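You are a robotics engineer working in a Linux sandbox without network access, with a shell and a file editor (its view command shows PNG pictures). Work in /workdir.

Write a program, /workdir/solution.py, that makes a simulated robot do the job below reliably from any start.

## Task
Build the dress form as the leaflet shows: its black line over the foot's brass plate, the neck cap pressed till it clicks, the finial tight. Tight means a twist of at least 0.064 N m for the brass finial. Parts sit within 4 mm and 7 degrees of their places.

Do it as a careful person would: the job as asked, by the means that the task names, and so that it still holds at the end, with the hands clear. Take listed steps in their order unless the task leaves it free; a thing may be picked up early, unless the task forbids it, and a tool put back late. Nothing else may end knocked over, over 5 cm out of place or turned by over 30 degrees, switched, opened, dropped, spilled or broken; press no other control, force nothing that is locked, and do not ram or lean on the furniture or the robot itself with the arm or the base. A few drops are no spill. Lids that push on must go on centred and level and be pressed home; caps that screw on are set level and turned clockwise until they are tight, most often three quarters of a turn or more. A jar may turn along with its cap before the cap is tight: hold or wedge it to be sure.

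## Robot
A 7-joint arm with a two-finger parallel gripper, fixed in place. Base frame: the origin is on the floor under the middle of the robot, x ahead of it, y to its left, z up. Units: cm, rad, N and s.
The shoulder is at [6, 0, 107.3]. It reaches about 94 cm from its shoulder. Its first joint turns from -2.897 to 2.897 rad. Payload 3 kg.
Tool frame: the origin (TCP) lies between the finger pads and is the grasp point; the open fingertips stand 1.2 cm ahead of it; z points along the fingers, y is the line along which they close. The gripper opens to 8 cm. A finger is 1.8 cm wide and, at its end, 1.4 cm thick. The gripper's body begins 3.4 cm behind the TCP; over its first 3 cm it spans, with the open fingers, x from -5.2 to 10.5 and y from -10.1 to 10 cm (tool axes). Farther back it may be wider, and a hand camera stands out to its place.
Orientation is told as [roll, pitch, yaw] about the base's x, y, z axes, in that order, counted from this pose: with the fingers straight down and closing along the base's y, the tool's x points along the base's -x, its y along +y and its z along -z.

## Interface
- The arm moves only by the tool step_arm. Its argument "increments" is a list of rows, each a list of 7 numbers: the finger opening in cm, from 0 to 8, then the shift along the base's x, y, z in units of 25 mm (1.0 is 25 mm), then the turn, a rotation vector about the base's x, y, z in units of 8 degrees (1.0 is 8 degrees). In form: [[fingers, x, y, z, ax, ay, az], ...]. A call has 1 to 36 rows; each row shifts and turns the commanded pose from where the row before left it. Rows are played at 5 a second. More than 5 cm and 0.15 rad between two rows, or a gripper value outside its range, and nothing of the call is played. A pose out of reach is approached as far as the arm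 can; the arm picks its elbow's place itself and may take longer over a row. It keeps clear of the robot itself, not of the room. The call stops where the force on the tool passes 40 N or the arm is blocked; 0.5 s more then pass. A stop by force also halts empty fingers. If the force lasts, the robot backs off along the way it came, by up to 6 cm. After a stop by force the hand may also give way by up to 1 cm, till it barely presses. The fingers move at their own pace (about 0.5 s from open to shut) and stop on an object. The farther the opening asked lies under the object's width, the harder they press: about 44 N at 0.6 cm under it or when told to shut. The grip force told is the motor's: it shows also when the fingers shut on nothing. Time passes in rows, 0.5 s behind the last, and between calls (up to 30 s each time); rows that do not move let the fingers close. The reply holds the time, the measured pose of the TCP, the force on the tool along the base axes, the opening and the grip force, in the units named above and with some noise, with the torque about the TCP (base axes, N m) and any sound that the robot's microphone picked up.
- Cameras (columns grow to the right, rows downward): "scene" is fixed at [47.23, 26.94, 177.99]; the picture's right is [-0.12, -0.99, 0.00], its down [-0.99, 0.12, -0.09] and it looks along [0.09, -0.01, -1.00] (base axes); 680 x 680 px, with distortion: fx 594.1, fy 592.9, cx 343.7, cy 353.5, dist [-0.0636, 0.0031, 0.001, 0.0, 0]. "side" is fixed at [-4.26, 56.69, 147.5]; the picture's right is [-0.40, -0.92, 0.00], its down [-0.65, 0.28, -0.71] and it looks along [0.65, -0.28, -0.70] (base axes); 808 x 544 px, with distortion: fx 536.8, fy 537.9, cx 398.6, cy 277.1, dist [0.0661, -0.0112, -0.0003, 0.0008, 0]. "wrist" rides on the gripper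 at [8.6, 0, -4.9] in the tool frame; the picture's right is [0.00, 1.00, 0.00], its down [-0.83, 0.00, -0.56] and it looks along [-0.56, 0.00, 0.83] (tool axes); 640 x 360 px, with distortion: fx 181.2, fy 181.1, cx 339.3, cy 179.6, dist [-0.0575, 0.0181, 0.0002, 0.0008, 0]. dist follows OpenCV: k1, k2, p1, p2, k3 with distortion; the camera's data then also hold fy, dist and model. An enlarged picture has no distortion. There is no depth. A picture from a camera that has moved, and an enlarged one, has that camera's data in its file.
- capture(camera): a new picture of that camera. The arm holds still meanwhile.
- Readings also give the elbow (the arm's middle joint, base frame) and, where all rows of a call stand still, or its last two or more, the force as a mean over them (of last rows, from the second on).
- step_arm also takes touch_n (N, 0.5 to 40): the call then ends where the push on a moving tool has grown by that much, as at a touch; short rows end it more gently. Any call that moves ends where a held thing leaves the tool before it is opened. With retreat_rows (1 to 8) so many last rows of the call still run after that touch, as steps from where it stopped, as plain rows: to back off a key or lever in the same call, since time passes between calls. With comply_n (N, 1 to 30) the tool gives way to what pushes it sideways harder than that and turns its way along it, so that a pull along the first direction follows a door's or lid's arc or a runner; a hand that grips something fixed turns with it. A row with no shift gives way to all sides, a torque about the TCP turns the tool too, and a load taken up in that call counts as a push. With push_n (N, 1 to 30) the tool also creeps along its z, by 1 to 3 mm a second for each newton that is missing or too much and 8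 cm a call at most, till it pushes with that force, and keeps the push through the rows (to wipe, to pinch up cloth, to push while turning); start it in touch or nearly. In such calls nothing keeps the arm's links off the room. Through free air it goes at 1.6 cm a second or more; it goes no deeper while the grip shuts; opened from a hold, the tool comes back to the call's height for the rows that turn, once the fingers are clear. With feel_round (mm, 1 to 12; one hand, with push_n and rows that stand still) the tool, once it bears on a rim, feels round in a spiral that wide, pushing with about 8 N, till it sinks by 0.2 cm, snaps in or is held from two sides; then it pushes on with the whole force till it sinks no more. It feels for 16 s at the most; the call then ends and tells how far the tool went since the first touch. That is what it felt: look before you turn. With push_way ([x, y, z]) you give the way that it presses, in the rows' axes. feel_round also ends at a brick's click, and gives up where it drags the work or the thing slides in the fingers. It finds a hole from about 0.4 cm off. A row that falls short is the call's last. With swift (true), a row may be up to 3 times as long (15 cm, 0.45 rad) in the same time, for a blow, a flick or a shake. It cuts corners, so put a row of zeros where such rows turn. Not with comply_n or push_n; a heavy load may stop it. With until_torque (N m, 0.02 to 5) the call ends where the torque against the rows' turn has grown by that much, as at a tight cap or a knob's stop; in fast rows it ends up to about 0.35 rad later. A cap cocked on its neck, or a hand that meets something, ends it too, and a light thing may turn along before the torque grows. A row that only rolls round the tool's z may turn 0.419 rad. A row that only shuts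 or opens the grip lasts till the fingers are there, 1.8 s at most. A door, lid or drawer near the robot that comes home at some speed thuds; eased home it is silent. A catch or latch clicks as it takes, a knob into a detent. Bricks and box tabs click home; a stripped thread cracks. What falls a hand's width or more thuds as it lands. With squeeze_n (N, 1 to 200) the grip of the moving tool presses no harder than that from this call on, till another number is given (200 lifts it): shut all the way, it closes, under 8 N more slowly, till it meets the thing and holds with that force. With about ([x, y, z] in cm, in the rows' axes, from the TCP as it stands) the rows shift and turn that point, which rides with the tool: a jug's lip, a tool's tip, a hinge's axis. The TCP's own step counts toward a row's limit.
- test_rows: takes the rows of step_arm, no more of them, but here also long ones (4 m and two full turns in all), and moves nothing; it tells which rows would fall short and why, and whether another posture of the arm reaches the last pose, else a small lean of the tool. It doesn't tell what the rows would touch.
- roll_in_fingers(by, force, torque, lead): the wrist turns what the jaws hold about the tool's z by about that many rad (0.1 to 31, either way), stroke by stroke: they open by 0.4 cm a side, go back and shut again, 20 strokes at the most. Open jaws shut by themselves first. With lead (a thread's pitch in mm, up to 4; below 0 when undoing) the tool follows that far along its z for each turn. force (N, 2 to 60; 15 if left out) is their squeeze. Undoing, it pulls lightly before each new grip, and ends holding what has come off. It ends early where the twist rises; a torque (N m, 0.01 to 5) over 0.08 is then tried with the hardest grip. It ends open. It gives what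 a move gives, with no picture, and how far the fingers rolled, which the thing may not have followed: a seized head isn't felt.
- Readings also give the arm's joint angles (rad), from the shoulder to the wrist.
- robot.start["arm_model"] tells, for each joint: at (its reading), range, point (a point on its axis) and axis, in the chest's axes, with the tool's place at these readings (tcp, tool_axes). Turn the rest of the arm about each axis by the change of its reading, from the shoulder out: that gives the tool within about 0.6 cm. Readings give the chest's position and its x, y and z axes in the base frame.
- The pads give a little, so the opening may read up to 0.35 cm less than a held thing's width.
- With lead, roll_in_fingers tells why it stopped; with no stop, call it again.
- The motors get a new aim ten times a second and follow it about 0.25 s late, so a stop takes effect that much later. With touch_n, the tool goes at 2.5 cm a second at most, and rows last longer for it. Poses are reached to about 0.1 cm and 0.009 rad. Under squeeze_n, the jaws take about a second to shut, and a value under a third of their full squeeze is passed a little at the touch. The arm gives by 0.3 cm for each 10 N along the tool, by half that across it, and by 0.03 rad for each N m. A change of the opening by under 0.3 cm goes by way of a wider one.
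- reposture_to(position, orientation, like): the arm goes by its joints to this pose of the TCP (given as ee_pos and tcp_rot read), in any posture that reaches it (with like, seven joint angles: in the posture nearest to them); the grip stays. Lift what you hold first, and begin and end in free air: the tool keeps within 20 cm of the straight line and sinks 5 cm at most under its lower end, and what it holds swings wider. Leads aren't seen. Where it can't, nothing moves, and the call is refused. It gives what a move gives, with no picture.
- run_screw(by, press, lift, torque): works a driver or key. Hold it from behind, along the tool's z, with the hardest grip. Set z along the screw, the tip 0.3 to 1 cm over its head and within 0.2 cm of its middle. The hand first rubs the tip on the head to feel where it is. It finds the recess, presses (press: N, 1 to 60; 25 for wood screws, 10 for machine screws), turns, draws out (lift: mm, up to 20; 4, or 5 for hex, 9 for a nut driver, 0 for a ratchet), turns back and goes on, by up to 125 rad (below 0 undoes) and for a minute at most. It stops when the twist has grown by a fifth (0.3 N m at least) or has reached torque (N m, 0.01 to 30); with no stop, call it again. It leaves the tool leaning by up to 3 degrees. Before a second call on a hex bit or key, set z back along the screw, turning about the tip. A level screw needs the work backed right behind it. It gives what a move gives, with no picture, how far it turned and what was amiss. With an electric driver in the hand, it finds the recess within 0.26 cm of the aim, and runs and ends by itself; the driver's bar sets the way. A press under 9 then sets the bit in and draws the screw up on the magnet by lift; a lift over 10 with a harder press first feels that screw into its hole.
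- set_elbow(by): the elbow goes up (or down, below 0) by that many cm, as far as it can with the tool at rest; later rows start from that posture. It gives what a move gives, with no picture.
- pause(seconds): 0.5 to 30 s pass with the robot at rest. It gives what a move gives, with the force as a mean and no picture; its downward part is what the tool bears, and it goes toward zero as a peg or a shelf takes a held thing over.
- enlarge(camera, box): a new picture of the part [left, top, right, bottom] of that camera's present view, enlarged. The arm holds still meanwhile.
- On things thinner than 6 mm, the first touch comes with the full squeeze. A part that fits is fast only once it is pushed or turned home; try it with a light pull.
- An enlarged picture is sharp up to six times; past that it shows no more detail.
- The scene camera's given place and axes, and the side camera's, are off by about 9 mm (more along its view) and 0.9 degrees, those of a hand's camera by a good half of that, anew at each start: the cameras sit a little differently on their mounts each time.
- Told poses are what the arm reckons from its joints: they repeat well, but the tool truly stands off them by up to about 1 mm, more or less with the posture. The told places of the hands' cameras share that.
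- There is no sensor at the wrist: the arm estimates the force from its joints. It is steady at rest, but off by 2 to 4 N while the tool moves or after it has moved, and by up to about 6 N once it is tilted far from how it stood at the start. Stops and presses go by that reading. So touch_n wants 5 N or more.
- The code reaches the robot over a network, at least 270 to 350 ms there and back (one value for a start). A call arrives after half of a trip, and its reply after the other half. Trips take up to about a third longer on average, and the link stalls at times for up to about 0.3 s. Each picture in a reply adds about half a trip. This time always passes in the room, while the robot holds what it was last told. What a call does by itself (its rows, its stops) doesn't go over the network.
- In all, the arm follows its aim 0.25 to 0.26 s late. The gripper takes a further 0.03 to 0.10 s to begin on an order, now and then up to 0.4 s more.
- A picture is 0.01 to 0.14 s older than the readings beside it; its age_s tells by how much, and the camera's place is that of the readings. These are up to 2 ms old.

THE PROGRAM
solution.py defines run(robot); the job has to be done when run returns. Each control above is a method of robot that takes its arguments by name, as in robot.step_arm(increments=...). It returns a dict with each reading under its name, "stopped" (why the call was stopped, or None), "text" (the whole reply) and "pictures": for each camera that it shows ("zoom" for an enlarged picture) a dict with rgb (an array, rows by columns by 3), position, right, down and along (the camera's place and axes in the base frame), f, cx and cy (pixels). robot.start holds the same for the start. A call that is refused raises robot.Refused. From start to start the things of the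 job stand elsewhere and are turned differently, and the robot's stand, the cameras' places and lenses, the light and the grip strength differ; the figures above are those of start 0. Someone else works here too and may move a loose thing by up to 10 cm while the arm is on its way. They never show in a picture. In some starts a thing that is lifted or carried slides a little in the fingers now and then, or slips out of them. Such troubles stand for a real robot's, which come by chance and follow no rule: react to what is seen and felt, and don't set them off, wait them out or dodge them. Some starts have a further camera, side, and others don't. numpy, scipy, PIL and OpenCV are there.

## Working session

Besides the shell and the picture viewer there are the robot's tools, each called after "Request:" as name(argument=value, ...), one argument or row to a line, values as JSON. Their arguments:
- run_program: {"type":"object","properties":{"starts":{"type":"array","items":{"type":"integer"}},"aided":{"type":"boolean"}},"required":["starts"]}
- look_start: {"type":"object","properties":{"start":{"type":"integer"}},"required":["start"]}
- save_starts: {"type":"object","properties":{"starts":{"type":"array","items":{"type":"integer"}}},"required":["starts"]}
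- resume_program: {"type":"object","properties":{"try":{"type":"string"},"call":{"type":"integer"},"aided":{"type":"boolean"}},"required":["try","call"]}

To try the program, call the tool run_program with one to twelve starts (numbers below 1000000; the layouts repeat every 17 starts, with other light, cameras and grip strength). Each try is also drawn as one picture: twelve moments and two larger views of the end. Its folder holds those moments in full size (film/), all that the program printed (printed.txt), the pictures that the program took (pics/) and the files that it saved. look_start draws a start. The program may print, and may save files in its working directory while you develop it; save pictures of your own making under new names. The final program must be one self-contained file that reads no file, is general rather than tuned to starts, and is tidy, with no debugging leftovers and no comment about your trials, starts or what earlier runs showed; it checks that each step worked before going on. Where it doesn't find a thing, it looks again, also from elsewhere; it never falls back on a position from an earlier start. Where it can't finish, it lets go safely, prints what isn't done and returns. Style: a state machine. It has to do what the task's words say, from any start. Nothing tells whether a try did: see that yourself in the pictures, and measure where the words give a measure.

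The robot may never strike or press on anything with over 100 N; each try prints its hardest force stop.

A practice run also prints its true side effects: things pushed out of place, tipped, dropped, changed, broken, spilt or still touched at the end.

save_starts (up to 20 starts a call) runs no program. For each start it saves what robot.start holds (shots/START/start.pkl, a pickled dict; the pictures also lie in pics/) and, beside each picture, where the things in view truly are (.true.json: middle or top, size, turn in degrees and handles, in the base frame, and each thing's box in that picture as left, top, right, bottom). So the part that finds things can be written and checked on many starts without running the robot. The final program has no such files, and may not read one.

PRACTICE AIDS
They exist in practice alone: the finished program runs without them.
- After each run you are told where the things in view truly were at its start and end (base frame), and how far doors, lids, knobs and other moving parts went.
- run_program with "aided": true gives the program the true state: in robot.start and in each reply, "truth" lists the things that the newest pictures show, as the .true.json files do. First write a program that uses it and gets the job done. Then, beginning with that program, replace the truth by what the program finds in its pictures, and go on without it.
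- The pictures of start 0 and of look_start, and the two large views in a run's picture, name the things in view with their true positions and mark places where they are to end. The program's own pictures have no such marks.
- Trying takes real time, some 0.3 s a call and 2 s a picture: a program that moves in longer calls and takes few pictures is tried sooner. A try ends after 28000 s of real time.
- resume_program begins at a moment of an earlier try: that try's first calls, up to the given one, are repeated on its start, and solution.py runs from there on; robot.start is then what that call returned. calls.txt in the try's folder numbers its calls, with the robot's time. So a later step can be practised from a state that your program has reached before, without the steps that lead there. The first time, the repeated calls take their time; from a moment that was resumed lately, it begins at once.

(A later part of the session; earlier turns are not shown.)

```bash
cd /workdir && cat src/b_solids.py src/c_parts.py src/d_fit.py
```

```text
# ---------------------------------------------------------------- solids

def edge_line(start, end, normal_a, normal_b, spacing=0.12):
    """Samples of a straight edge, as rows of point, tangent and the normals of its two faces."""
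    start, end = np.asarray(start, float), np.asarray(end, float)
    length = np.linalg.norm(end - start)
    count = int(np.clip(length / spacing, 2, 40))
    margin = min(0.1 / length, 0.25)
    points = start + np.linspace(margin, 1 - margin, count)[:, None] * (end - start)
    return np.stack(np.broadcast_arrays(points, unit(end - start), np.asarray(normal_a, float),
                                        np.asarray(normal_b, float)), axis=1)


def edge_loop(corners, normal):
    """Samples of a closed outline drawn on a flat face."""
    return np.concatenate([edge_line(a, b, normal, normal) for a, b in zip(corners, np.roll(corners, 1, axis=0))])


class Block:
    """A box between two corners, with edges eased by a bevel."""
    skin = None

    def __init__(self, low, high, bevel=0.0, rooted=False):
        self.low, self.high = np.minimum(low, high).astype(float), np.maximum(low, high).astype(float)
        middle, half = (self.low + self.high) / 2, (self.high - self.low) / 2
        lines = []
        for k, sign_i, sign_j in itertools.product(range(3), (-1, 1), (-1, 1)):
            along, a, b = np.eye(3)[k], sign_i * np.eye(3)[k - 1], sign_j * np.eye(3)[k - 2]
            at_root = rooted and a[2] + b[2] < 0
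            point = middle + (a + b) * (half - (0 if at_root else bevel))
            faces = (a + b + EZ,) * 2 if at_root else (a, b)
            lines.append(edge_line(point - along * half, point + along * half, *faces))
        self.edges = np.concatenate(lines)

    def contains(self, points, margin):
        return np.all((points > self.low + margin) & (points < self.high - margin), axis=-1)

    def depth(self, points):
        """About how far the points lie inside; below zero outside."""
        outside = np.maximum(self.low - points, points - self.high)
        return -np.linalg.norm(np.maximum(outside, 0), axis=-1) - np.minimum(outside.max(axis=-1), 0)

    def cloud(self, spacing):
        ticks = [np.linspace(a, b, int(np.ceil((b - a) / spacing)) + 1) for a, b in zip(self.low, self.high)]
        grid = np.stack(np.meshgrid(*ticks), axis=-1).reshape(-1, 3)
        return grid[~self.contains(grid, 1e-6)]


class Loft:
    """A body of oval rings (z, half width, half depth, shift along y), listed from bottom to top.

    Round rings are given as (z, radius); a power over 2 makes the ovals squarer. The rings named in sharp
    show as edges; bore is the radius of a hole along the axis.
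    """
    ANGLES = np.linspace(0, 2 * np.pi, 72, endpoint=False)

    def __init__(self, rings, sharp=(0, -1), bore=0.0, power=2.0):
        rings = np.array([(r[0], r[1], r[1], 0) if len(r) == 2 else (*r, 0)[:4] for r in rings], float)
        self.rings, self.bore, self.power = rings, bore, power
        points, normals, firsts, lasts = [], [], [], []
        for lower, upper in zip(rings, rings[1:]):
            count = int(np.linalg.norm(upper - lower) / 0.17) + 2
            band, tangents = self.circles(np.linspace(lower, upper, count))
            points.append(band)
            normals.append(unit(np.cross(tangents, band[-1] - band[0])))
            firsts.append(normals[-1][0])
            lasts.append(normals[-1][-1])
        self.skin = np.concatenate(points), np.concatenate(normals)
        circles, tangents = self.circles(rings)
        below, above = [-EZ] + lasts, firsts + [EZ]
        self.edges = np.concatenate([np.zeros((0, 4, 3))] + [
            np.stack(np.broadcast_arrays(circles[i], unit(tangents[i]), below[i], above[i]), axis=1) for i in sharp])

    def circles(self, rings):
        z, a, b, y = (column[:, None] for column in rings.T)
        cos, sin = np.cos(self.ANGLES), np.sin(self.ANGLES)
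        swell = (np.abs(cos) ** self.power + np.abs(sin) ** self.power) ** (-1 / self.power)
        points = np.stack(np.broadcast_arrays(a * swell * cos, y + b * swell * sin, z), axis=-1)
        return points, np.roll(points, -1, axis=1) - np.roll(points, 1, axis=1)

    def ring_at(self, z):
        return [np.interp(z, self.rings[:, 0], self.rings[:, k]) for k in (1, 2, 3)]

    def contains(self, points, margin):
        x, y, z = np.moveaxis(points, -1, 0)
        a, b, shift = self.ring_at(z)
        inside = np.abs(x / (a - margin)) ** self.power + np.abs((y - shift) / (b - margin)) ** self.power < 1
        if self.bore:
            inside &= np.hypot(x, y) > self.bore + margin
        return inside & (z > self.rings[0, 0] + margin) & (z < self.rings[-1, 0] - margin)

    def cloud(self, spacing):
        points = self.skin[0].reshape(-1, 3)
        ends = [self.circles(self.rings[[0, -1]] * [1, k, k, 1])[0].reshape(-1, 3) for k in (0.1, 0.4, 0.7)]
        points = np.concatenate([self.circles(self.rings[[0, -1]])[0].reshape(-1, 3), points] + ends)
        return points[np.unique(np.round(points / spacing), axis=0, return_index=True)[1]]

    def horizon(self, eye):
        """The points where rays from the eye graze the skin, with the skin's normals there."""
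        points, normals = self.skin
        facing = np.einsum("ijk,ijk->ij", normals, eye - points)
        found = []
        for axis in (0, 1):
            i, j = np.nonzero(facing * np.roll(facing, -1, axis) < 0)
            if axis == 0:
                i, j = i[i < len(facing) - 1], j[i < len(facing) - 1]
            after = (i + 1, j) if axis == 0 else (i, (j + 1) % facing.shape[1])
            share = (facing[i, j] / (facing[i, j] - facing[after]))[:, None]
            found.append([(1 - share) * grid[i, j] + share * grid[after] for grid in (points, normals)])
        return np.concatenate([f[0] for f in found]), unit(np.concatenate([f[1] for f in found]))


class Shape:
    """Solids and drawn lines that move as one."""
    RAY_STEPS = np.cumsum(np.geomspace(0.12, 0.9, 26))

    def __init__(self, solids, marks=(), spacing=0.6):
        self.solids = solids
        self.edges = np.concatenate([s.edges for s in solids] + list(marks))
        self.cloud = np.concatenate([s.cloud(spacing) for s in solids])
        self.low, self.high = self.cloud.min(axis=0), self.cloud.max(axis=0)
        self.middle = np.array([0, 0, (self.low[2] + self.high[2]) / 2])
        self.width = (self.high - self.low)[:2].min()
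        self.radius = np.linalg.norm(self.cloud - self.middle, axis=1).max()

    def hides(self, points, eye):
        """Whether this shape lies between the points and the eye, all in its own frame."""
        rays = unit(eye - points)
        nearest = np.einsum("ij,ij->i", self.middle - points, rays)
        gap = np.linalg.norm(points + nearest[:, None] * rays - self.middle, axis=1)
        near = np.flatnonzero((gap < self.radius) & (nearest > -self.radius))
        begin = np.maximum(nearest[near] - self.radius, 0)
        samples = points[near, None] + (begin[:, None] + self.RAY_STEPS)[..., None] * rays[near, None]
        hidden = np.zeros(len(points), bool)
        for solid in self.solids:
            hidden[near] |= solid.contains(samples, 0.03).any(axis=1)
        return hidden

    def outline(self, eye):
        """Points of the edges that face the eye, and the normals of the planes through them and the eye."""
        point, tangent, face_a, face_b = np.moveaxis(self.edges, 1, 0)
        ray = unit(eye - point)
        shown = np.maximum(np.einsum("ij,ij->i", face_a, ray), np.einsum("ij,ij->i", face_b, ray)) > 0.05
        found = [(point[shown], unit(np.cross(tangent[shown], ray[shown])))]
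        found += [s.horizon(eye) for s in self.solids if s.skin is not None]
        return np.concatenate([f[0] for f in found]), np.concatenate([f[1] for f in found])

# ---------------------------------------------------------------- the parts
# Each part's frame lies in its underside, on the form's axis, with x along the oval and the front at -y.

TABLE = 74.0
BOARD_TOP = 0.8
OVAL = 2.3


def tenon(z, half_x=1.165, half_y=0.777, height=1.93):
    return Block([-half_x, -half_y, z], [half_x, half_y, z + height], rooted=True)


def front_line(loft):
    """The corners of the line down the front of a loft."""
    return np.array([(0, y - b - 0.02, z) for z, _, b, y in loft.rings])


def section_shape(lofts, others):
    marks = []
    for corners, side in itertools.product(map(front_line, lofts), (-0.1, 0.1)):
        for lower, upper in zip(corners, corners[1:]):
            normal = unit(np.cross(EX, upper - lower))
            marks.append(edge_line(lower + side * EX, upper + side * EX, normal, normal))
    return Shape(lofts + others, marks)


def rim(radius, z):
    """A circle that shows from above."""
    edges = Loft([(z - 1, radius), (z, radius)], sharp=(-1,)).edges
    edges[:, 2] = EZ
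    return edges


def flat_box(half_x, half_y, z):
    return np.array([[-half_x, -half_y, z], [half_x, -half_y, z], [half_x, half_y, z], [-half_x, half_y, z]])


HIP_BODY = Loft([(0, 4.60, 3.11, 0.09), (1.2, 4.67, 3.20, 0.135), (2.4, 4.66, 3.22, 0.16), (3.6, 4.345, 3.04, 0.11),
            (4.79, 3.895, 2.75, 0.04)], power=OVAL)
WAIST_BODY = Loft([(0, 3.90, 2.755, 0.035), (0.92, 3.56, 2.53, 0), (1.84, 3.24, 2.30, -0.03), (2.76, 3.15, 2.26, -0.05),
              (3.68, 3.33, 2.38, -0.08), (4.6, 3.54, 2.49, -0.15)], power=OVAL)
BUST_BODY = Loft([(0, 3.55, 2.46, -0.13), (1.05, 3.85, 2.79, -0.32), (2.1, 3.96, 3.05, -0.46), (3.15, 4.20, 3.0, -0.30),
             (4.2, 4.33, 2.81, -0.095)], power=OVAL)
SHOULDER_BODY = Loft([(0, 4.33, 2.825, -0.10), (0.8, 4.6, 2.62, 0), (1.6, 4.8, 2.39, 0.07), (2.1, 4.735, 2.16, 0.08),
                 (2.6, 4.33, 1.94, 0.09), (3.1, 3.29, 1.68, 0.10), (3.6, 1.865, 1.43, 0.09), (4.0, 1.33, 1.35, 0.045)],
                sharp=(0,), power=OVAL)
NECK = Loft([(4.0, 1.3), (4.6, 1.31), (5.79, 1.285)], sharp=(-1,))

PINE = (-0.3, 0.07, 0.02)
WHITE, SLATE, IRON = (0.25, -0.2, -0.42), (-0.42, -0.3, -0.56), (-0.64, -0.22, -0.47)
RED, WALNUT, LINEN, BRASS = (-0.25, 0.77, 0.41), (-0.45, 0.14, 0.02), (0.08, -0.1, -0.155), (-0.5, 0.13, 0.98)


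class Thing:
    """A kind of thing on the table.

    colour is told against the table's; turns is how often the shape repeats in a full turn, 0 if it is round;
    seat is its height over the foot's underside in the finished form.
    """

    def __init__(self, name, shape, colour, turns, seat=0.0):
        self.name, self.shape, self.colour = name, shape, np.float32(colour)
        self.turns, self.seat = turns, seat
        self.line = np.concatenate([front_line(s) for s in shape.solids if s.skin is not None]) if colour is LINEN else None

    def yaws(self, rot):
        """Yaws that cover all the ways in which the thing can look in this orientation."""
        turns = self.turns if rot[2, 2] > 0.99 else 1
        return np.arange(0, 2 * np.pi / turns - 1e-6, min(1.2 / self.shape.radius, 15 * DEG)) if turns else np.zeros(1)

    def resting(self, rot, spot, height):
        """The pose with this orientation whose middle is over the spot and whose lowest point is at that height."""
        low = ((self.shape.cloud - self.shape.middle) @ rot[2]).min()
        return pose(np.array([spot[0], spot[1], height - low]) - rot @ self.shape.middle, rot)

    def lying(self):
        """The orientations, other than upright, in which the thing can rest."""
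        if self not in PARTS or self is CUSHION:
            return []
        count = np.arange(600) + 0.5
        ups = np.array([np.sin(b) * heading(a) + np.cos(b) * EZ for a, b in zip(2.39996 * count, np.arccos(1 - count / 300))])
        if not self.turns:
            ups = np.array([np.sin(b) * EX + np.cos(b) * EZ for b in np.linspace(0, np.pi, 61)])
        heights = -(ups @ (self.shape.cloud - self.shape.cloud.mean(axis=0)).T).min(axis=1)
        lowest = np.where(ups @ ups.T > np.cos(20 * DEG), heights, np.inf).min(axis=1)
        ups = ups[(heights <= lowest) & (ups[:, 2] < 0.85) & ((ups[:, 1] >= 0) | (self.turns != 2))]
        return [turn(unit(np.cross(up, EZ) + 1e-9 * EY) * np.arccos(up[2])) for up in ups]


FOOT = Thing("foot", Shape(
    [Loft([(0, 5.75), (0.46, 5.75), (1.0, 3.37)], sharp=(0,)), Loft([(1.0, 3.37), (2.36, 3.37)], sharp=(-1,)),
     Block([-1.5, -3.55, 1.45], [1.5, -2.9, 2.21])], [edge_loop(flat_box(0.61, 0.457, 2.36), EZ)]), IRON, 1)
CUSHION = Thing("pin cushion", Shape(
    [Loft([(0, 2.35), (0.34, 2.71), (0.95, 2.88), (1.48, 2.71), (1.83, 2.23)], sharp=(), bore=1.38)],
    [rim(1.02, 1.44), rim(1.38, 1.83)]), RED, 0, 2.4)
POST = Thing("post", Shape(
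    [Block([-0.576, -0.4, 0], [0.576, 0.4, 1.6]), tenon(7.8, 0.576, 0.4, 1.57),
     Loft([(1.6, 0.88), (3.77, 0.88), (4.2, 0.63), (4.7, 0.83), (5.2, 0.63), (5.63, 0.88), (7.8, 0.88)])]),
    WALNUT, 2, 0.8)
PLATE = Thing("oval plate", Shape(
    [Loft([(0, 4.42, 2.92), (0.15, 4.57, 3.08), (0.82, 4.57, 3.08), (0.97, 4.42, 2.92)], sharp=(), power=OVAL),
     tenon(0.97)]), WALNUT, 2, 8.6)
HIP = Thing("hip section", section_shape([HIP_BODY], [tenon(4.79)]), LINEN, 1, 9.55)
WAIST = Thing("waist section", section_shape([WAIST_BODY], [tenon(4.6)]), LINEN, 1, 14.33)
BUST = Thing("bust section", section_shape([BUST_BODY], [tenon(4.2)]), LINEN, 1, 18.93)
SHOULDER = Thing("shoulder section", section_shape(
    [SHOULDER_BODY, NECK], [Loft([(5.79, 0.49), (6.39, 0.49), (6.575, 0.38)], sharp=(0,))]), LINEN, 1, 23.12)
CAP = Thing("neck cap", Shape(
    [Loft([(0, 1.385), (0.57, 1.44), (1.06, 1.44), (1.41, 1.2)]), Loft([(1.41, 0.29), (2.12, 0.29), (2.3, 0.19)], sharp=(0,))]),
    WALNUT, 0, 28.9)
FINIAL = Thing("finial", Shape(
    [Loft([(0, 0.77), (0.1, 0.775), (0.5, 0.575), (0.72, 0.85), (1.21, 1.09), (1.98, 1.135), (2.58, 0.79)])]),
    BRASS, 0, 30.3)
PARTS = [CUSHION, POST, PLATE, HIP, WAIST, BUST, SHOULDER, CAP, FINIAL]

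BOARDS = [Thing("board", Shape([Block([-14.5, -14.5, 0], [14.5, 14.5, BOARD_TOP])], spacing=1.0), SLATE, 4) for _ in range(2)]
HOLDER = Thing("holder", Shape([Block([-2, -2, -0.1], [2, 2, 1.6])]), PINE, 4)
POST_IN_HOLDER = Thing("post in its holder", Shape(HOLDER.shape.solids + POST.shape.solids), PINE, 2)
LEAFLET = Thing("leaflet", Shape([Block([-21, -0.1, -15.2], [21, 0.1, 15.2])], spacing=1.5), WHITE, 1)
LEAFLET_LEAN = turn(-29.5 * DEG * EX)


class Hold:
    """A place to grip a part: its widths along x and y, or one if it is round, and the fingertips' lowest height."""

    def __init__(self, widths, floor, cost=0.0):
        self.widths, self.floor, self.cost = widths, floor, cost


HOLDS = {
    CUSHION: [Hold([5.7], 0.05)],
    POST: [Hold([1.15, 0.8], 7.8), Hold([1.76], 5.4, 1.0)],
    PLATE: [Hold([2.33, 1.55], 0.97)],
    HIP: [Hold([2.33, 1.55], 4.79)],
    WAIST: [Hold([2.33, 1.55], 4.6)],
    BUST: [Hold([2.33, 1.55], 4.2)],
    SHOULDER: [Hold([2.6], 3.95)],
    CAP: [Hold([2.85], 0.0)],
    FINIAL: [Hold([2.25], 0.35)],
}
ENTRY = {CUSHION: 0.3, POST: 3.5, PLATE: 1.6, HIP: 1.95, WAIST: 1.95, BUST: 1.95, SHOULDER: 1.95, CAP: 0.8, FINIAL: 0.9}
PROUD = {CAP: 0.2, FINIAL: 0.6}


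# ---------------------------------------------------------------- fitting shapes to pictures

class View:
    """An undistorted picture with its camera: x to the right, y down, z along the view."""
    FAINT = 0.016

    def __init__(self, picture, camera=None, tool=None):
        self.rgb = picture["rgb"]
        self.f, self.centre = picture["f"], np.array([picture["cx"], picture["cy"]])
        self.size = np.array(self.rgb.shape[1::-1])
        self.camera, self.tool = told_camera(picture) if camera is None else camera, tool
        self.covers = []
        logs = np.log(cv2.GaussianBlur(self.rgb.astype(np.float32), (0, 0), 0.8) + 25)
        self.tones = logs @ np.float32([[1 / 3, 1.5, 0.75], [1 / 3, -1.5, 0.75], [1 / 3, 0, -1.5]])

    @property
    def eye(self):
        return self.camera[:3, 3]

    def project(self, points):
        local = (np.asarray(points, float) - self.eye) @ self.camera[:3, :3]
        return self.centre + self.f * local[..., :2] / np.maximum(local[..., 2:], 1e-3)

    def ground(self, pixels, height):
        """Where the rays of these pixels meet a level plane."""
        local = (np.asarray(pixels, float) - self.centre) / self.f
        rays = np.concatenate([local, np.ones_like(local[..., :1])], axis=-1) @ self.camera[:3, :3].T
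        return self.eye + rays * (height - self.eye[2]) / np.minimum(rays[..., 2:], -1e-3)

    def shows(self, pixels, margin=3):
        return np.all((pixels > margin) & (pixels < self.size - 1 - margin), axis=-1)

    def scale(self, point):
        """Pixels to the cm at this point."""
        return self.f / max((point - self.eye) @ self.camera[:3, 2], 1.0)

    def sample(self, image, pixels):
        pixels = np.asarray(pixels, np.float32)
        return cv2.remap(image, pixels[..., 0], pixels[..., 1], cv2.INTER_LINEAR, borderMode=cv2.BORDER_REPLICATE)

    def hidden(self, points, shape, frame):
        result = np.zeros(len(points), bool)
        for cover, place in [(shape, frame)] + self.covers:
            back = inverse(place)
            result |= cover.hides(apply(back, points), apply(back, self.eye))
        return result

    def outline(self, shape, frame, spacing=5.0):
        """The shape's visible edges, evenly spaced: points, pixels and the edges' normals in the picture."""
        points, normals = shape.outline(apply(inverse(frame), self.eye))
        points, normals = apply(frame, points), normals @ frame[:3, :3].T
        pixels, across = self.project(points), unit(normals @ self.camera[:3, :2])
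        keep = np.flatnonzero(self.shows(pixels))
        cells = np.floor(pixels[keep] / spacing) @ [4, 4096] + np.round(np.arctan2(*across[keep].T) * 4 / np.pi) % 4
        keep = keep[np.unique(cells, return_index=True)[1]]
        keep = keep[~self.hidden(points[keep], shape, frame)]
        return points[keep], pixels[keep], across[keep]

    def edges_near(self, pixels, across, width):
        """Edges met along the normals: their distances in pixels and strengths from 0 to 1, a row a point.

        Sharp edges count more than the soft ones of shadows.
        """
        reach = int(2.5 * width) + 5
        steps = np.arange(-reach, reach + 1.0)
        line = pixels[:, None] + steps[:, None] * across[:, None]
        side = 1.5 * across[:, None, ::-1] * [1, -1]
        left, middle, right = (self.sample(self.tones, line + k * side) for k in (-1, 0, 1))
        mean = (left + middle + right) / 3
        change = (mean[:, 2:] - mean[:, :-2]) / 2
        slope = np.linalg.norm(change, axis=-1)
        slanting = np.linalg.norm((right - left)[:, 4:-4], axis=-1) / 3
        before, here, after = slope[:, 2:-4], slope[:, 3:-3], slope[:, 4:-2]
        peak = (here >= before) & (here > after) & (here > 2 * slanting)
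        fraction = 0.5 * (before - after) / np.minimum(before - 2 * here + after, -1e-9)
        flanks = ((change[:, :-6] + change[:, 6:]) * change[:, 3:-3]).sum(axis=-1) / (2 * here + 1e-9)
        sharp = np.maximum(here - np.maximum(flanks, 0), 0)
        strength = sharp ** 2 / (sharp ** 2 + self.FAINT ** 2)
        return steps[4:-4] + np.where(peak, fraction, 0), np.where(peak, strength, 0)

    def motion(self, points, across, centre):
        """How far the edges move along their normals, in pixels, for each part of a twist about centre."""
        local = (points - self.eye) @ self.camera[:3, :3]
        depth = local[:, 2:]
        slopes = np.hstack([across, -(across * local[:, :2]).sum(axis=1, keepdims=True) / depth]) * self.f / depth
        slopes = slopes @ self.camera[:3, :3].T
        return np.hstack([slopes, np.cross(points - centre, slopes)])


def told_camera(picture):
    axes = np.column_stack([picture["right"], picture["down"], picture["along"]])
    return pose(picture["position"], Rotation.from_matrix(axes).as_matrix())


def match(distances, strengths, predicted, width):
    """For each point the likeliest of its edges: the distance to it and a weight."""
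    likely = strengths * np.exp(-0.5 * ((distances - predicted[:, None]) / np.reshape(width, (-1, 1))) ** 2)
    rows, best = np.arange(len(likely)), likely.argmax(axis=1)
    return distances[rows, best], likely[rows, best]


def support(shape, frame, views, tolerance=0.05):
    """How well the pictures' edges bear out this pose, from 0 to 1, for each view."""
    result = []
    for view in views:
        _, pixels, across = view.outline(shape, frame)
        width = max(tolerance * view.scale(frame[:3, 3]), 1.2)
        result.append(match(*view.edges_near(pixels, across, width), np.zeros(len(pixels)), width)[1].mean()
                      if len(pixels) >= 12 else 0.0)
    return np.array(result)


def narrowing_widths(view, frame, error):
    """Search widths in pixels, from one that spans this error down to the finest."""
    scale = view.scale(frame[:3, 3])
    widest, finest = max(error * scale, 2.0), max(0.03 * scale, 1.2)
    return [*np.geomspace(widest, finest, int(np.log2(widest / finest)) + 2), finest]


def fit(shape, frame, views, slack, error, pivot=None):
    """Moves the shape, from a pose that is off by about error, till its edges meet those in the views.

    slack tells how far it may move: three lengths and three angles along and about the axes of the pivot,
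    which by default are the shape's own, through its middle.
    """
    back = inverse(frame)
    pivot = frame @ pose(shape.middle) if pivot is None else pivot
    axes = np.kron(np.eye(2), pivot[:3, :3])
    stiffness = axes @ np.diag(np.asarray(slack, float) ** -2) @ axes.T
    for width in narrowing_widths(views[0], frame, error):
        centre = apply(frame @ back, pivot[:3, 3])
        found = []
        for view in views:
            points, pixels, across = view.outline(shape, frame)
            if len(points):
                found.append((view.motion(points, across, centre), *view.edges_near(pixels, across, width)))
        if not found:
            break
        motion, distances, strengths = (np.concatenate(column) for column in zip(*found))
        strayed = np.concatenate([centre - pivot[:3, 3], turn_vector((frame @ back)[:3, :3])])
        twist = np.zeros(6)
        for narrowing in (1.0, 0.85, 0.7, 0.6):
            wanted, weight = match(distances, strengths, motion @ twist, width * narrowing)
            weighted = motion.T * weight / (4 * width ** 2)
            twist = np.linalg.solve(weighted @ motion + stiffness, weighted @ wanted - stiffness @ strayed)
        frame = twisted(frame, twist, centre)
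    return frame


def calibrate(shape, frame, views, told, mount):
    """Fits a level thing on the table together with the wrist camera's mount, which lies near the told one."""
    stiffness = np.array([3, 3, 0.05, 0.002, 0.002, 1] + [0.6] * 3 + [0.012] * 3) ** -2.0
    for width in narrowing_widths(views[-1], frame, 0.8) + [1.5] * 2:
        error = inverse(told) @ mount
        strayed = np.r_[0, 0, frame[2, 3] - TABLE, np.cross(EZ, frame[:3, 2]), error[:3, 3], turn_vector(error[:3, :3])]
        matrix, wanted = np.diag(stiffness), -stiffness * strayed
        for view in views:
            points, pixels, across = view.outline(shape, frame)
            distances, weight = match(*view.edges_near(pixels, across, width), np.zeros(len(points)), width)
            motion = np.hstack([view.motion(points, across, frame[:3, 3]),
                                -view.motion(points, across, view.eye) @ np.kron(np.eye(2), view.camera[:3, :3])])
            weighted = motion.T * weight / (4 * width ** 2)
            matrix, wanted = matrix + weighted @ motion, wanted + weighted @ distances
        change = np.linalg.solve(matrix, wanted)
        frame, mount = twisted(frame, change[:6], frame[:3, 3]), mount @ pose(change[6:9], turn(change[9:]))
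        for view in views:
            view.camera = view.tool @ mount
    return frame, mount
```

```bash
cd /workdir && cat src/e_find.py src/f_plan.py
```

```text
# ---------------------------------------------------------------- finding things

CONVINCING, PLAUSIBLE = 0.68, 0.45


def edge_field(view, middle, half, zoom):
    """The edges in a square of the picture, resized: complex numbers of their strength and doubled direction."""
    shrunk = cv2.GaussianBlur(view.tones, (0, 0), 0.4 / zoom) if zoom < 0.7 else view.tones
    matrix = np.hstack([zoom * np.eye(2), (half - zoom * middle)[:, None]])
    tones = cv2.warpAffine(shrunk, matrix, (2 * half + 1, 2 * half + 1), borderMode=cv2.BORDER_REPLICATE)
    slopes = (cv2.Sobel(tones, cv2.CV_32F, 1, 0) + 1j * cv2.Sobel(tones, cv2.CV_32F, 0, 1)) / 8
    doubled = (slopes ** 2).sum(axis=-1)
    size, angle = np.sqrt(np.abs(doubled)), np.angle(doubled) / 2
    rows, columns = np.indices(size.shape, np.float32)
    beside = [cv2.remap(size, columns + k * np.cos(angle), rows + k * np.sin(angle), cv2.INTER_LINEAR) for k in (-1, 1, -3, 3)]
    sharp = np.maximum(size - np.minimum(*beside[2:]), 0) * (size >= np.maximum(*beside[:2]))
    field = doubled / (size ** 2 + 1e-12) * sharp ** 2 / (sharp ** 2 + View.FAINT ** 2)
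    return cv2.GaussianBlur(np.dstack([field.real, field.imag]).astype(np.float32), (0, 0), 1.3) * 3.2


def slide(shape, frames, view, reach):
    """Shifts each pose level, by up to reach, to where its outline best meets the picture's edges.

    Gives the scores and the shifted poses, the best first.
    """
    middles = [apply(frame, shape.middle) for frame in frames]
    centre = np.mean(middles, axis=0)
    zoom = min((20 + 4 * shape.radius) / (shape.radius * view.scale(centre)), 1.0)
    steps = int(reach * view.scale(centre) * zoom) + 1
    half = int(1.5 * shape.radius * view.scale(centre) * zoom) + steps + 4
    field = edge_field(view, view.project(centre), half, zoom)
    windows = np.lib.stride_tricks.sliding_window_view(field, (2 * steps + 1,) * 2, (0, 1))
    result = []
    for frame, middle in zip(frames, middles):
        _, pixels, across = view.outline(shape, frame, 3 / zoom)
        at = np.clip(np.round((pixels - view.project(centre)) * zoom).astype(int) + half - steps, 0, len(windows) - 1)
        doubled = np.float32([across[:, 0] ** 2 - across[:, 1] ** 2, 2 * across[:, 0] * across[:, 1]]).T
        scores = np.tensordot(doubled, windows[at[:, 1], at[:, 0]], 2) / (len(at) + 10)
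        row, column = np.unravel_index(scores.argmax(), scores.shape)
        place = view.ground(view.project(middle) + (np.array([column, row]) - steps) / zoom, middle[2])
        result.append((scores.max(), shifted(frame, place - middle)))
    return sorted(result, key=lambda item: -item[0])


def leanings(thing, frame):
    """The pose leant to all sides, as on the edge of a board."""
    middle = apply(frame, thing.shape.middle)
    angles = (11 * DEG,) if thing.shape.radius > 2 else (14 * DEG, 28 * DEG)
    return [twisted(frame, np.r_[0, 0, 0, angle * heading(way)], middle) for angle in angles for way in np.arange(8) * np.pi / 4]


def settle_on(thing, frames, views, reach):
    """The best fit that grows from these guesses, with its support."""
    best = [frame for _, frame in slide(thing.shape, frames, views[0], reach)[:3]]
    leant = slide(thing.shape, [lean for frame in best[:2] for lean in leanings(thing, frame)], views[0], 0.8)
    fits = [fit(thing.shape, frame, views, [0.5, 0.5, 0.5, 0.1, 0.1, 0.2], 0.3) for frame in best + [f for _, f in leant[:3]]]
    return max(((support(thing.shape, frame, views).mean(), frame) for frame in fits), key=lambda item: item[0])


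class Overview:
    """Enlarged pictures of one camera, joined into a view straight down on the table around middle."""
    PER_CM, COARSE = 14, 0.5

    def __init__(self, pictures, middle, reach, camera):
        size, eye = 2 * self.PER_CM * reach, camera[:3, 3]
        down = pose(eye, np.column_stack([-EY, -EX, -EZ]))
        f = self.PER_CM * (eye[2] - TABLE)
        cx, cy = size / 2 - self.PER_CM * (middle - eye) @ down[:3, :2]
        rays = camera[:3, :3].T @ down[:3, :3] @ np.linalg.inv([[f, 0, cx], [0, f, cy], [0, 0, 1]])
        total = np.zeros((size, size, 4), np.float32)
        for picture in pictures:
            rows, columns = picture["rgb"].shape[:2]
            weight = np.outer(np.hanning(rows), np.hanning(columns)).astype(np.float32)[..., None]
            lens = np.array([[picture["f"], 0, picture["cx"]], [0, picture["f"], picture["cy"]], [0, 0, 1]])
            total += cv2.warpPerspective(np.dstack([picture["rgb"] * weight, weight]), lens @ rays, (size, size),
                                         flags=cv2.INTER_LINEAR | cv2.WARP_INVERSE_MAP)
        rgb = (total[..., :3] / np.maximum(total[..., 3:], 1e-12)).astype(np.uint8)
        self.view = View({"rgb": rgb, "f": f, "cx": cx, "cy": cy}, down)
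        half = int(size * self.COARSE / 2)
        self.field = cv2.split(edge_field(self.view, np.full(2, size / 2), half, self.COARSE))
        tones = cv2.resize(self.view.tones, self.field[0].shape, interpolation=cv2.INTER_AREA)
        inner = tones[half // 3:-half // 3:4, half // 3:-half // 3:4].reshape(-1, 3)
        wood = (inner[:, 2] > 0.25) & (inner[:, 1] < 0.5)
        self.table = np.median(inner[wood] if wood.any() else inner, axis=0)
        self.tones = tones - self.table
        self.unclaimed, self.on_boards = np.ones_like(self.field[0]), np.zeros_like(self.field[0])

    def likeness(self, thing, tones):
        spread = np.float32([0.3, 0.07, 0.1]) + 0.15 * np.abs(thing.colour)
        return 1 / (1 + (((tones - thing.colour) / spread) ** 2).sum(axis=-1) / 2)

    def tint(self, thing, frame):
        """How well the colour where the thing would be matches the thing's."""
        points = apply(frame, thing.shape.middle + 0.8 * (thing.shape.cloud - thing.shape.middle))
        tones = self.view.sample(self.view.tones, self.view.project(points)[None])[0]
        return self.likeness(thing, np.median(tones, axis=0) - self.table)

    def paint(self, mask, shape, frame, value):
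        pixels = self.view.project(apply(frame, shape.cloud)) * self.COARSE
        cv2.fillConvexPoly(mask, cv2.convexHull(pixels.astype(np.int32)), value)

    def cross_out(self, shape, frame):
        """Nothing else is sought where this shape shows."""
        self.paint(self.unclaimed, shape, frame, 0)

    def shows(self, thing, frame):
        return settle_on(thing, [frame], [self.view], 1.0)[0] > (PLAUSIBLE + CONVINCING) / 2

    def outlined(self, thing, rot):
        """For each place, how well its edges meet the thing's outline from straight above, at the best yaw."""
        shape = HOLDER.shape if thing is POST_IN_HOLDER else thing.shape
        half = int(1.3 * shape.radius * self.PER_CM * self.COARSE) + 3
        _, pixels, across = self.view.outline(shape, thing.resting(rot, self.view.eye, TABLE), 2 / self.COARSE)
        offsets, across = (pixels - self.view.centre) * self.COARSE @ [1, 1j], across @ [1, 1j]
        score = 0
        for spin in np.exp(1j * thing.yaws(rot)):
            kernel = np.zeros((2 * half + 1,) * 2, complex)
            at = np.round(offsets * spin) + half * (1 + 1j)
            np.add.at(kernel, (at.imag.astype(int), at.real.astype(int)), (across * spin) ** 2 / len(at))
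            score = np.maximum(score, cv2.filter2D(self.field[0], -1, kernel.real) + cv2.filter2D(self.field[1], -1, kernel.imag))
        return score

    def spots(self, thing, orientations, count):
        """Pixels with much of the thing's colour within an outline like its own, the likeliest first."""
        width = thing.shape.width * self.PER_CM * self.COARSE
        coloured = cv2.blur(self.likeness(thing, self.tones), (int(0.8 * width) | 1,) * 2)
        score = np.max([self.outlined(thing, rot) for rot in orientations], axis=0) * np.sqrt(coloured) * self.unclaimed
        if thing is POST_IN_HOLDER:
            score *= cv2.erode(self.on_boards, np.ones((int(width),) * 2)) + 0.2
        for _ in range(count):
            peak = cv2.minMaxLoc(score)[3]
            cv2.circle(score, peak, int(width / 2 + 1.5 * self.PER_CM * self.COARSE), 0, -1)
            yield np.array(peak) / self.COARSE

    def guesses(self, thing, orientations, count):
        """Poses of the thing in these orientations, with their scores, up to the first convincing one."""
        levels = [thing.resting(rot, (0, 0), TABLE + BOARD_TOP / 2) for rot in orientations]
        for pixel in self.spots(thing, orientations, count):
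            spot = self.view.ground(pixel, TABLE + thing.shape.width / 2)
            frames = [upright([spot[0], spot[1], 0], yaw) @ level for level in levels for yaw in thing.yaws(level)]
            score, frame = settle_on(thing, frames, [self.view], 3.0)
            score *= self.tint(thing, frame) ** 0.1 * (1 if tilt_of(frame) < 40 * DEG else 0.85)
            yield score, thing, frame
            if score > CONVINCING:
                return

    def locate(self, things):
        """The poses of those of the things that show, sought upright first; no two get the same place."""
        guesses, found = [], {}
        for lying, count, enough in ((False, 5, CONVINCING), (False, 14, CONVINCING), (True, 5, PLAUSIBLE)):
            for thing in things:
                if thing not in found and (thing.lying() or not lying):
                    guesses += self.guesses(thing, thing.lying() if lying else [np.eye(3)], count)
            for score, thing, frame in sorted(guesses, key=lambda guess: -guess[0]):
                pixel = np.clip(self.view.project(apply(frame, thing.shape.middle)) * self.COARSE, 0, len(self.tones) - 1)
                if score > enough and thing not in found and self.unclaimed[int(pixel[1]), int(pixel[0])]:
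                    found[thing] = frame
                    self.cross_out(thing.shape, frame)
        return found

    def boards(self):
        found = {}
        for board, pixel in zip(BOARDS, self.spots(BOARDS[0], [np.eye(3)], len(BOARDS))):
            frames = [upright(self.view.ground(pixel, TABLE), yaw) for yaw in board.yaws(np.eye(3))]
            frame = slide(board.shape, frames, self.view, 3.0)[0][1]
            frame = fit(board.shape, frame, [self.view], [2, 2, 0.01, 0.001, 0.001, 0.1], 0.6)
            if support(board.shape, frame, [self.view], 0.2)[0] > 0.4:
                self.paint(self.on_boards, board.shape, frame, 1)
                found[board] = frame
        return found

    def leaflet(self):
        """The leaflet is where most print stands on white; it faces the robot, more or less."""
        printed = cv2.blur(np.hypot(*self.field), (15, 15)) * cv2.blur(self.likeness(LEAFLET, self.tones) ** 2, (15, 15))
        peak = cv2.minMaxLoc(cv2.GaussianBlur(printed, (0, 0), 8 * self.PER_CM * self.COARSE))[3]
        spot = self.view.ground(np.array(peak) / self.COARSE, TABLE + 12)
        facing = azimuth_of(spot) - 90 * DEG
        for reach in (14, 4):
            frames = [LEAFLET.resting(turn(yaw * EZ) @ LEAFLET_LEAN, spot, TABLE) for yaw in facing + np.arange(-60, 61, 2) * DEG]
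            frame = slide(LEAFLET.shape, frames, self.view, reach)[0][1]
            spot = frame[:3, 3]
        frame = fit(LEAFLET.shape, frame, [self.view], [2, 2, 2, 0.02, 0.02, 0.02], 0.6)
        return {LEAFLET: frame} if support(LEAFLET.shape, frame, [self.view], 0.3)[0] > 0.35 else {}


def line_shows(thing, frame, view):
    """From 1 where a section's black line shows where this pose puts it, to -1 where it should and does not."""
    heights = np.linspace(0.3, thing.line[-1, 2] - 0.3, 16)
    points = apply(frame, np.column_stack([0 * heights, np.interp(heights, thing.line[:, 2], thing.line[:, 1]), heights]))
    facing = unit(view.eye - points) @ -frame[:3, 1] > 0.2
    shown = facing & view.shows(view.project(points)) & ~view.hidden(points, thing.shape, frame)
    if shown.sum() < 4:
        return 0.0
    across = points[shown, None] + np.linspace(-0.6, 0.6, 25)[:, None] * frame[:3, 0]
    profile = np.median(view.sample(view.tones, view.project(across))[..., 0], axis=0)
    darkness = min(profile[:6].max(), profile[-6:].max()) - np.convolve(profile, np.ones(3) / 3, "same")[8:17].min()
    return np.clip((darkness - 0.27) / 0.15, -1, 1)


def rightway(thing, frame, views):
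    """A section's pose, or the same turned front to back, as its black line tells; and how clearly it tells."""
    other = twisted(frame, np.r_[0, 0, 0, np.pi * frame[:3, 2]], apply(frame, (thing.shape.low + thing.shape.high) / 2))
    frames = [frame, fit(thing.shape, other, views, [0.5, 0.5, 0.3, 0.05, 0.05, 0.1], 0.3)]
    merits = [sum(line_shows(thing, f, view) for view in views) + 3 * support(thing.shape, f, views).mean() for f in frames]
    return frames[int(np.argmax(merits))], abs(merits[0] - merits[1])


def recognise(thing, rough, views, reach):
    """The thing's pose in close views, within reach of a rough one, with its support."""
    middle = apply(rough, thing.shape.middle)
    frames = [twisted(rough, np.r_[0, 0, 0, spin * rough[:3, 2]], middle) for spin in thing.yaws(np.eye(3))]
    results = [settle_on(thing, frames, views, reach)]
    if results[0][0] < CONVINCING or tilt_of(results[0][1]) > 40 * DEG:
        for rot, height in itertools.product([np.eye(3)] + thing.lying(), (TABLE, TABLE + BOARD_TOP)):
            frames = [thing.resting(turn(yaw * EZ) @ rot, middle, height) for yaw in thing.yaws(rot)]
            results.append(settle_on(thing, frames, views, reach))
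    return max(results, key=lambda item: item[0] - 0.04 * (tilt_of(item[1]) > 40 * DEG))


def in_hand(thing, expected, view):
    """A held thing's pose in the tool's frame, with its support. It can only have slid between the pads."""
    def refined(frame, error):
        frame = fit(thing.shape, frame, [view], [0.15, 0.03, 0.2, 0.012, 0.04, 0.03], error, view.tool)
        return support(thing.shape, frame, [view])[0], inverse(view.tool) @ frame

    results = [refined(view.tool @ expected, 0.15)]
    if results[0][0] < CONVINCING:
        frames = [view.tool @ pose((x, 0, z), turn(pitch * DEG * EY)) @ expected for x, z, pitch in itertools.product(
            (-0.5, 0, 0.5), (-0.4, 0, 0.4, 0.8, 1.2), (-36, -27, -18, -9, 0, 9, 18, 27, 36))]
        frames.sort(key=lambda frame: -support(thing.shape, frame, [view], 0.15)[0])
        results += [(score - 0.03, held) for score, held in (refined(frame, 0.25) for frame in frames[:5])]
    return max(results, key=lambda item: item[0])


def plate_side(frame, views):
    """The foot's yaw that puts its brass plate where the views show most brass."""
    yaws = np.arange(0, 360, 2) * DEG
    face = [(x, y, z) for x in np.linspace(-1.4, 1.4, 9) for y, z in ((-3.55, 1.6), (-3.55, 2.05), (-3.45, 2.21))]
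    points = np.array([apply(upright(frame[:3, 3], yaw), face) for yaw in yaws])
    brass = []
    for view in views:
        facing = unit(view.eye - frame[:3, 3]) @ np.array([heading(yaw - 90 * DEG) for yaw in yaws]).T > -0.1
        top = view.sample(view.tones, view.project(apply(frame, [[(x, y, 2.36) for x in (-2, 2) for y in (-2, 2)]])))
        yellow = view.sample(view.tones, view.project(points))[..., 2] - np.median(top[..., 2])
        brass.append(facing * yellow.clip(0, 0.6).mean(axis=1))
    return yaws[np.sum(brass, axis=0).argmax()]


def turned_in_form(part, places, views):
    """The pose of a part in the finished form, which may have turned about the form's axis."""
    covers = [view.covers for view in views]
    for view in views:
        view.covers = view.covers + [(other.shape, places[other]) for other in PARTS if other is not part]
    frames = [places[part] @ upright((0, 0, 0), spin * DEG) for spin in range(-28, 29, 2)]
    frame = max(frames, key=lambda frame: support(part.shape, frame, views, 0.1).mean())
    frame = fit(part.shape, frame, views, [0.1, 0.1, 0.03, 0.005, 0.005, 0.1], 0.15)
    for view, before in zip(views, covers):
        view.covers = before
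    return frame


# ---------------------------------------------------------------- the arm and the room

DOWN = np.diag([-1.0, 1.0, -1.0])
WRIST_MIDDLE = 45 * DEG
OVER_PARTS, OVER_ALL = TABLE + 9, TABLE + 45
GRIPPER_BODY = [([-5.2, -10.1, -11], [3.2, 10.1, -3.4]), ([3.2, -3, -8.5], [10.5, 3, -3.4])]


def tool_rot(yaw, pitch=0.0):
    """Fingers down with the camera looking along yaw; a pitch over zero raises the camera's side."""
    return turn(yaw * EZ) @ turn(pitch * EY) @ DOWN


def yaw_and_lean(tool):
    """The tool's yaw, counted so that the wrist can turn between any two, and its lean as a turn vector."""
    middle = azimuth_of(tool[:3, 3]) + WRIST_MIDDLE
    yaw = middle + wrap(yaw_of(tool[:3, :3] @ DOWN) - middle)
    return yaw, turn_vector(tool[:3, :3] @ tool_rot(yaw).T)


def between(start, end, step=3.0):
    """Evenly spaced tool poses after start, up to end; long ways curve round the arm's root."""
    def spelt(tool):
        yaw, lean = yaw_and_lean(tool)
        return np.array([azimuth_of(tool[:3, 3]), flat_distance(tool[:3, 3], ARM_ROOT), tool[2, 3], yaw, *lean])

    first, last = spelt(start), spelt(end)
    change = last - first
    length = np.linalg.norm(change[:3] * [max(first[1], last[1]), 1, 1])
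    count = int(max(length / step, (abs(change[3]) + np.linalg.norm(change[4:])) / 0.14)) + 1
    return [pose(around_root(*row[:3]), turn(row[4:]) @ tool_rot(row[3])) for row in np.linspace(first, last, count + 1)[1:]]


def through(stops, step=3.0):
    return [tool for a, b in zip(stops, stops[1:]) if not np.allclose(a, b) for tool in between(a, b, step)]


def finger_blocks(opening, inset=0.0):
    half = opening / 2
    return [block for s in (-1, 1) for block in (([-0.9, s * half, -0.9], [0.9, s * (half + 1.4), 1.2]),
                                                 ([-1.1, s * (half + inset), -3.4], [1.1, s * (half + 2.6), -0.9]))]


def lowest(tool, blocks):
    """The height of each block's lowest corner."""
    blocks = np.array(blocks)
    return apply(tool, blocks.mean(axis=1))[:, 2] - np.abs(blocks[:, 1] - blocks[:, 0]) @ np.abs(tool[2, :3]) / 2


def cleared(tool, load=None):
    """The pose raised till the hand and its load, a cloud in the tool's frame, pass over all loose parts."""
    low = lowest(tool, finger_blocks(8) + GRIPPER_BODY).min()
    low = low if load is None else min(low, apply(tool, load)[:, 2].min())
    return shifted(tool, max(OVER_PARTS - low, 0) * EZ)


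def backed_off(tool, length=4.5):
    return tool @ pose((0, 0, -length))


def arrival(tool):
    """Over the place where a part is let go, and aside so that the camera sees that place past the part."""
    return shifted(tool, 7 * EZ - 5 * unit(tool[:3, 0] * [1, 1, 0]))


class Arm:
    """The joints that reach a tool pose, with the elbow up."""

    def __init__(self, start):
        model = start["arm_model"]
        chest = pose(start["chest position"], np.transpose(start["chest axes"]))
        self.home, (self.low, self.high) = np.array(model["at"]), np.transpose(model["range"])
        self.points, self.axes = apply(chest, model["point"]), unit(np.array(model["axis"])) @ chest[:3, :3].T
        self.tool = chest @ pose(model["tcp"], Rotation.from_matrix(np.transpose(model["tool_axes"])).as_matrix())

    def place(self, joints):
        """For rows of joint angles: points on the joints' axes, the axes, and the tool's places and orientations."""
        rot, shift, points, axes = np.eye(3), np.zeros((len(joints), 3)), [], []
        for point, axis, angles in zip(self.points, self.axes, (joints - self.home).T):
            points.append(rot @ point + shift)
            axes.append(rot @ axis + 0 * shift)
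            rot = rot @ Rotation.from_rotvec(angles[:, None] * axis).as_matrix()
            shift = points[-1] - rot @ point
        return np.stack(points, 1), np.stack(axes, 1), rot @ self.tool[:3, 3] + shift, rot @ self.tool[:3, :3]

    def solve(self, tools):
        """Joint angles for each pose, and how far they stay from their limits; below zero if out of reach."""
        tools = np.array(tools)
        joints = np.array([[azimuth_of(t[:3, 3]), 0.4, 0, 1.8, 0, 0.95, azimuth_of(t[:3, 3]) - yaw_and_lean(t)[0]] for t in tools])
        low, high = np.maximum(self.low, [-3, -2, -3, 0.55, -3, -1, -4]), self.high
        for _ in range(24):
            points, axes, place, rot = self.place(joints)
            error = np.hstack([(tools[:, :3, 3] - place) / 30, turn_vector(tools[:, :3, :3] @ rot.transpose(0, 2, 1))])
            slopes = np.concatenate([np.cross(axes, place[:, None] - points) / 30, axes], axis=2) * [[1], [1], [0.2], [1], [1], [1], [1]]
            step = (slopes @ np.linalg.solve(slopes.transpose(0, 2, 1) @ slopes + 1e-3 * np.eye(6), error[..., None]))[..., 0]
            step[:, 2] *= 0.2
            joints = np.clip(joints + step / np.maximum(np.abs(step).max(axis=1, keepdims=True) / 0.4, 1), low, high)
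        spare = np.minimum(joints - low, high - joints).min(axis=1)
        return joints, np.where(np.linalg.norm(error, axis=1) < 0.004, spare, -1.0)

    def balls(self, joints):
        """Centres of balls that hold the forearm and the wrist, and their radii."""
        points, axes, place, rot = self.place(joints)
        forearm = [points[:, 4] - back * axes[:, 4] for back in (0, 7, 14, 21, 28, 35)]
        wrist = [place - back * rot[:, :, 2] for back in (15, 21, 26)]
        return np.stack(forearm + wrist, 1), np.array([9.5, 9, 8, 7, 7, 8, 8, 6.5, 6.5])


class Room:
    """What the arm must keep clear of: the things, the table, and the walls that may stand not far beyond them.

    Gaps are told as shares of the gap that each piece of the robot likes to keep: 1 is ample, 0 is a touch.
    """
    BEYOND = 20

    def __init__(self, arm, places):
        self.arm = arm
        ring = [around_root(azimuth, 32, 0) for azimuth in np.arange(24) * np.pi / 12]
        clouds = {thing: apply(frame, thing.shape.cloud) for thing, frame in places.items()}
        self.points = np.concatenate([ring, *clouds.values()])
        self.tree = cKDTree(self.points)
        self.walls = ConvexHull(np.concatenate([ring] + [c for t, c in clouds.items() if t not in BOARDS])[:, :2]).equations

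    def gaps(self, tools, opening, load=None):
        """The narrowest gap at each tool pose, the joints there, and how far they stay from their limits."""
        joints, spare = self.arm.solve(tools)
        centres, radii = self.arm.balls(joints)
        free = np.minimum(self.tree.query(centres)[0], centres[..., 2] - TABLE)
        to_walls = self.BEYOND - (centres[..., :2] @ self.walls[:, :2].T + self.walls[:, 2]).max(axis=-1)
        result = ((np.minimum(free, to_walls + 3) - radii).min(axis=1) / 3).clip(max=1)
        blocks = np.array(finger_blocks(opening) + GRIPPER_BODY)
        middles, halves = blocks.mean(axis=1), np.abs(blocks[:, 1] - blocks[:, 0]) / 2
        liked = np.array([0.4, 0.8, 0.4, 0.8, 2.0, 2.0])
        for i in np.flatnonzero((spare >= 0) & (result > 0)):
            tool = tools[i]
            near = apply(inverse(tool), self.points[np.abs(self.points - tool[:3, 3]).max(axis=1) < 18])
            outside = np.maximum(np.abs(near[:, None] - middles) - halves, 0)
            to_things = np.sqrt((outside ** 2).sum(axis=2).min(axis=0, initial=99))
            result[i] = min(result[i], (np.minimum(to_things, 3 * (lowest(tool, blocks) - TABLE)) / liked).min())
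            if load is not None:
                result[i] = min(result[i], (self.tree.query(apply(tool, load), distance_upper_bound=3)[0].min() - 0.4) / 1.6)
        return np.where(spare >= 0, result, -1.0), joints, spare

    def route(self, start, goal, opening, load=None):
        """The stops of the shortest of some simple ways between two tool poses that keeps clear; or None."""
        def raised(tool, height, inward):
            inward = min(inward, max(flat_distance(tool[:3, 3], ARM_ROOT) - 33, 0))
            return shifted(tool, max(height - tool[2, 3], 0) * EZ - inward * heading(azimuth_of(tool[:3, 3])))

        ways = [[start, goal]]
        for height, inward in itertools.product((max(start[2, 3], goal[2, 3]), 94, 101, 108, 116, 124), (0, 8, 20, 32)):
            first, last = raised(start, height, inward), raised(goal, height, inward)
            ways += [[start, first, goal], [start, last, goal], [start, first, last, goal],
                     [start, raised(start, height, 0), first, last, raised(goal, height, 0), goal]]
        ways.sort(key=lambda way: sum(np.linalg.norm(a[:3, 3] - b[:3, 3]) + 2 for a, b in zip(way, way[1:])))
        ends = self.gaps([start, goal], opening, load)[0].clip(-1, 1)
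        fallback = 0.4, None
        for way in ways:
            tools = [start] + through(way)
            places = np.array([tool[:3, 3] for tool in tools])
            needed = np.minimum(*(gap + np.linalg.norm(places - end[:3, 3], axis=1) / 8 for gap, end in zip(ends, (start, goal))))
            gaps, joints, _ = self.gaps(tools, opening, load)
            share = 1 + (gaps - needed.clip(max=1)).min() if np.abs(np.diff(joints, axis=0)).max(initial=0) < 0.6 else 0
            if share > 0.9:
                return way
            fallback = max(fallback, (share, way), key=lambda item: item[0])
        return fallback[1]

    def strain(self, tools, opening, steps):
        """A cost for working at each of these tool poses and at the steps from it; infinite if that cannot be done."""
        gaps, _, spare = self.gaps([step for tool in tools for step in (tool, *steps(tool))], opening)
        gaps, spare = gaps.reshape(len(tools), -1).min(axis=1), spare.reshape(len(tools), -1).min(axis=1)
        cost = 4 * (1 - gaps) ** 2 + 20 * np.maximum(0.25 - spare, 0) ** 2
        return np.where((gaps > 0.1) & (spare > 0.04), cost, np.inf)

    def viewpoints(self, middle, distance, load):
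        """Clear tool poses from which the camera sees a spot about this far ahead, past a load; with its lines of sight."""
        rots = [tool_rot(yaw * DEG, pitch * DEG) for yaw in range(0, 360, 15) for pitch in (12, 0, -15, -30)]
        aside = 0 if load is None else 6
        tools = [pose(middle - rot @ (aside, 0, distance + more), rot) for rot in rots for more in (0, 5)]
        tools = [tool for tool in tools if np.allclose(cleared(tool, load), tool)]
        if not tools:
            return []
        gaps, _, spare = self.gaps(tools, 8, load)
        eyes = np.array([apply(tool, (8.6, 0, -4.9)) for tool in tools])
        sights = middle + np.linspace(0.3, 0.9, 9)[:, None, None] * (eyes - middle)
        usable = (gaps > 0.9) & (spare > 0.1) & (self.tree.query(sights)[0].min(axis=0) > 1.5)
        return [(tool, unit(middle - eye)) for tool, eye, good in zip(tools, eyes, usable) if good]


class Grip:
    """A tool pose in a part's frame, the part's width between the pads there, and a cost."""

    def __init__(self, tool, width, cost):
        self.tool, self.width, self.cost = tool, width, cost
        self.opening = min(width + 2.2, 8.0)


def grips_of(part, frame):
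    """Ways to grip the part as it stands or lies, from above or aslant; the handiest first."""
    ground = apply(frame, part.shape.cloud)[:, 2].min()
    grips = []
    for hold in HOLDS[part]:
        for yaw, pitch in itertools.product(range(0, 360, 15 if len(hold.widths) == 1 else 90), range(-84, 85, 12)):
            across_x, slant = len(hold.widths) > 1 and yaw % 180 != 0, min(abs(pitch), 37) * DEG
            width = hold.widths[0 if across_x else -1]
            tool = frame @ pose((0, 0, hold.floor + 0.13 + 1.2 * np.cos(slant) + 0.9 * np.sin(slant)), tool_rot(yaw * DEG, pitch * DEG))
            rise = max(ground + 0.12 - lowest(tool, finger_blocks(width)[::2]).min(), 0) if tilt_of(frame) > 40 * DEG else 0
            if tool[2, 2] < -0.3 and rise < 0.9:
                cost = hold.cost + abs(pitch) / 25 + 0.3 * (pitch != 0) + 0.3 * across_x + np.arccos(-tool[2, 2]) + rise
                cost += 0.4 * abs(np.sin(yaw * DEG)) * (part is SHOULDER)
                grips.append(Grip(inverse(frame) @ shifted(tool, rise * EZ), width, cost))
    return sorted(grips, key=lambda grip: grip.cost)


def best_release(room, grip, goals):
    """The cheapest of these places for a part in this grip: the cost and the place."""
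    tools = [goal @ grip.tool for goal in goals]
    costs = room.strain(tools, grip.opening, lambda tool: (backed_off(tool), arrival(tool), cleared(arrival(tool))))
    costs += [0.1 * abs(yaw_and_lean(tool)[0] - azimuth_of(tool[:3, 3])) for tool in tools]
    return costs.min(), goals[costs.argmin()]


def best_grip(room, part, frame, goals):
    """The cheapest grip that takes the part from its pose to one of the goals: the cost and the grip, if any."""
    best = np.inf, None
    for grip in grips_of(part, frame):
        if grip.cost >= best[0]:
            break
        load = apply(inverse(grip.tool), part.shape.cloud)
        cost = grip.cost + room.strain([frame @ grip.tool], grip.opening,
                                       lambda tool: (backed_off(tool), cleared(backed_off(tool)), cleared(tool, load)))[0]
        if cost < best[0]:
            best = min(best, (cost + best_release(room, grip, goals)[0], grip), key=lambda item: item[0])
    return best
```

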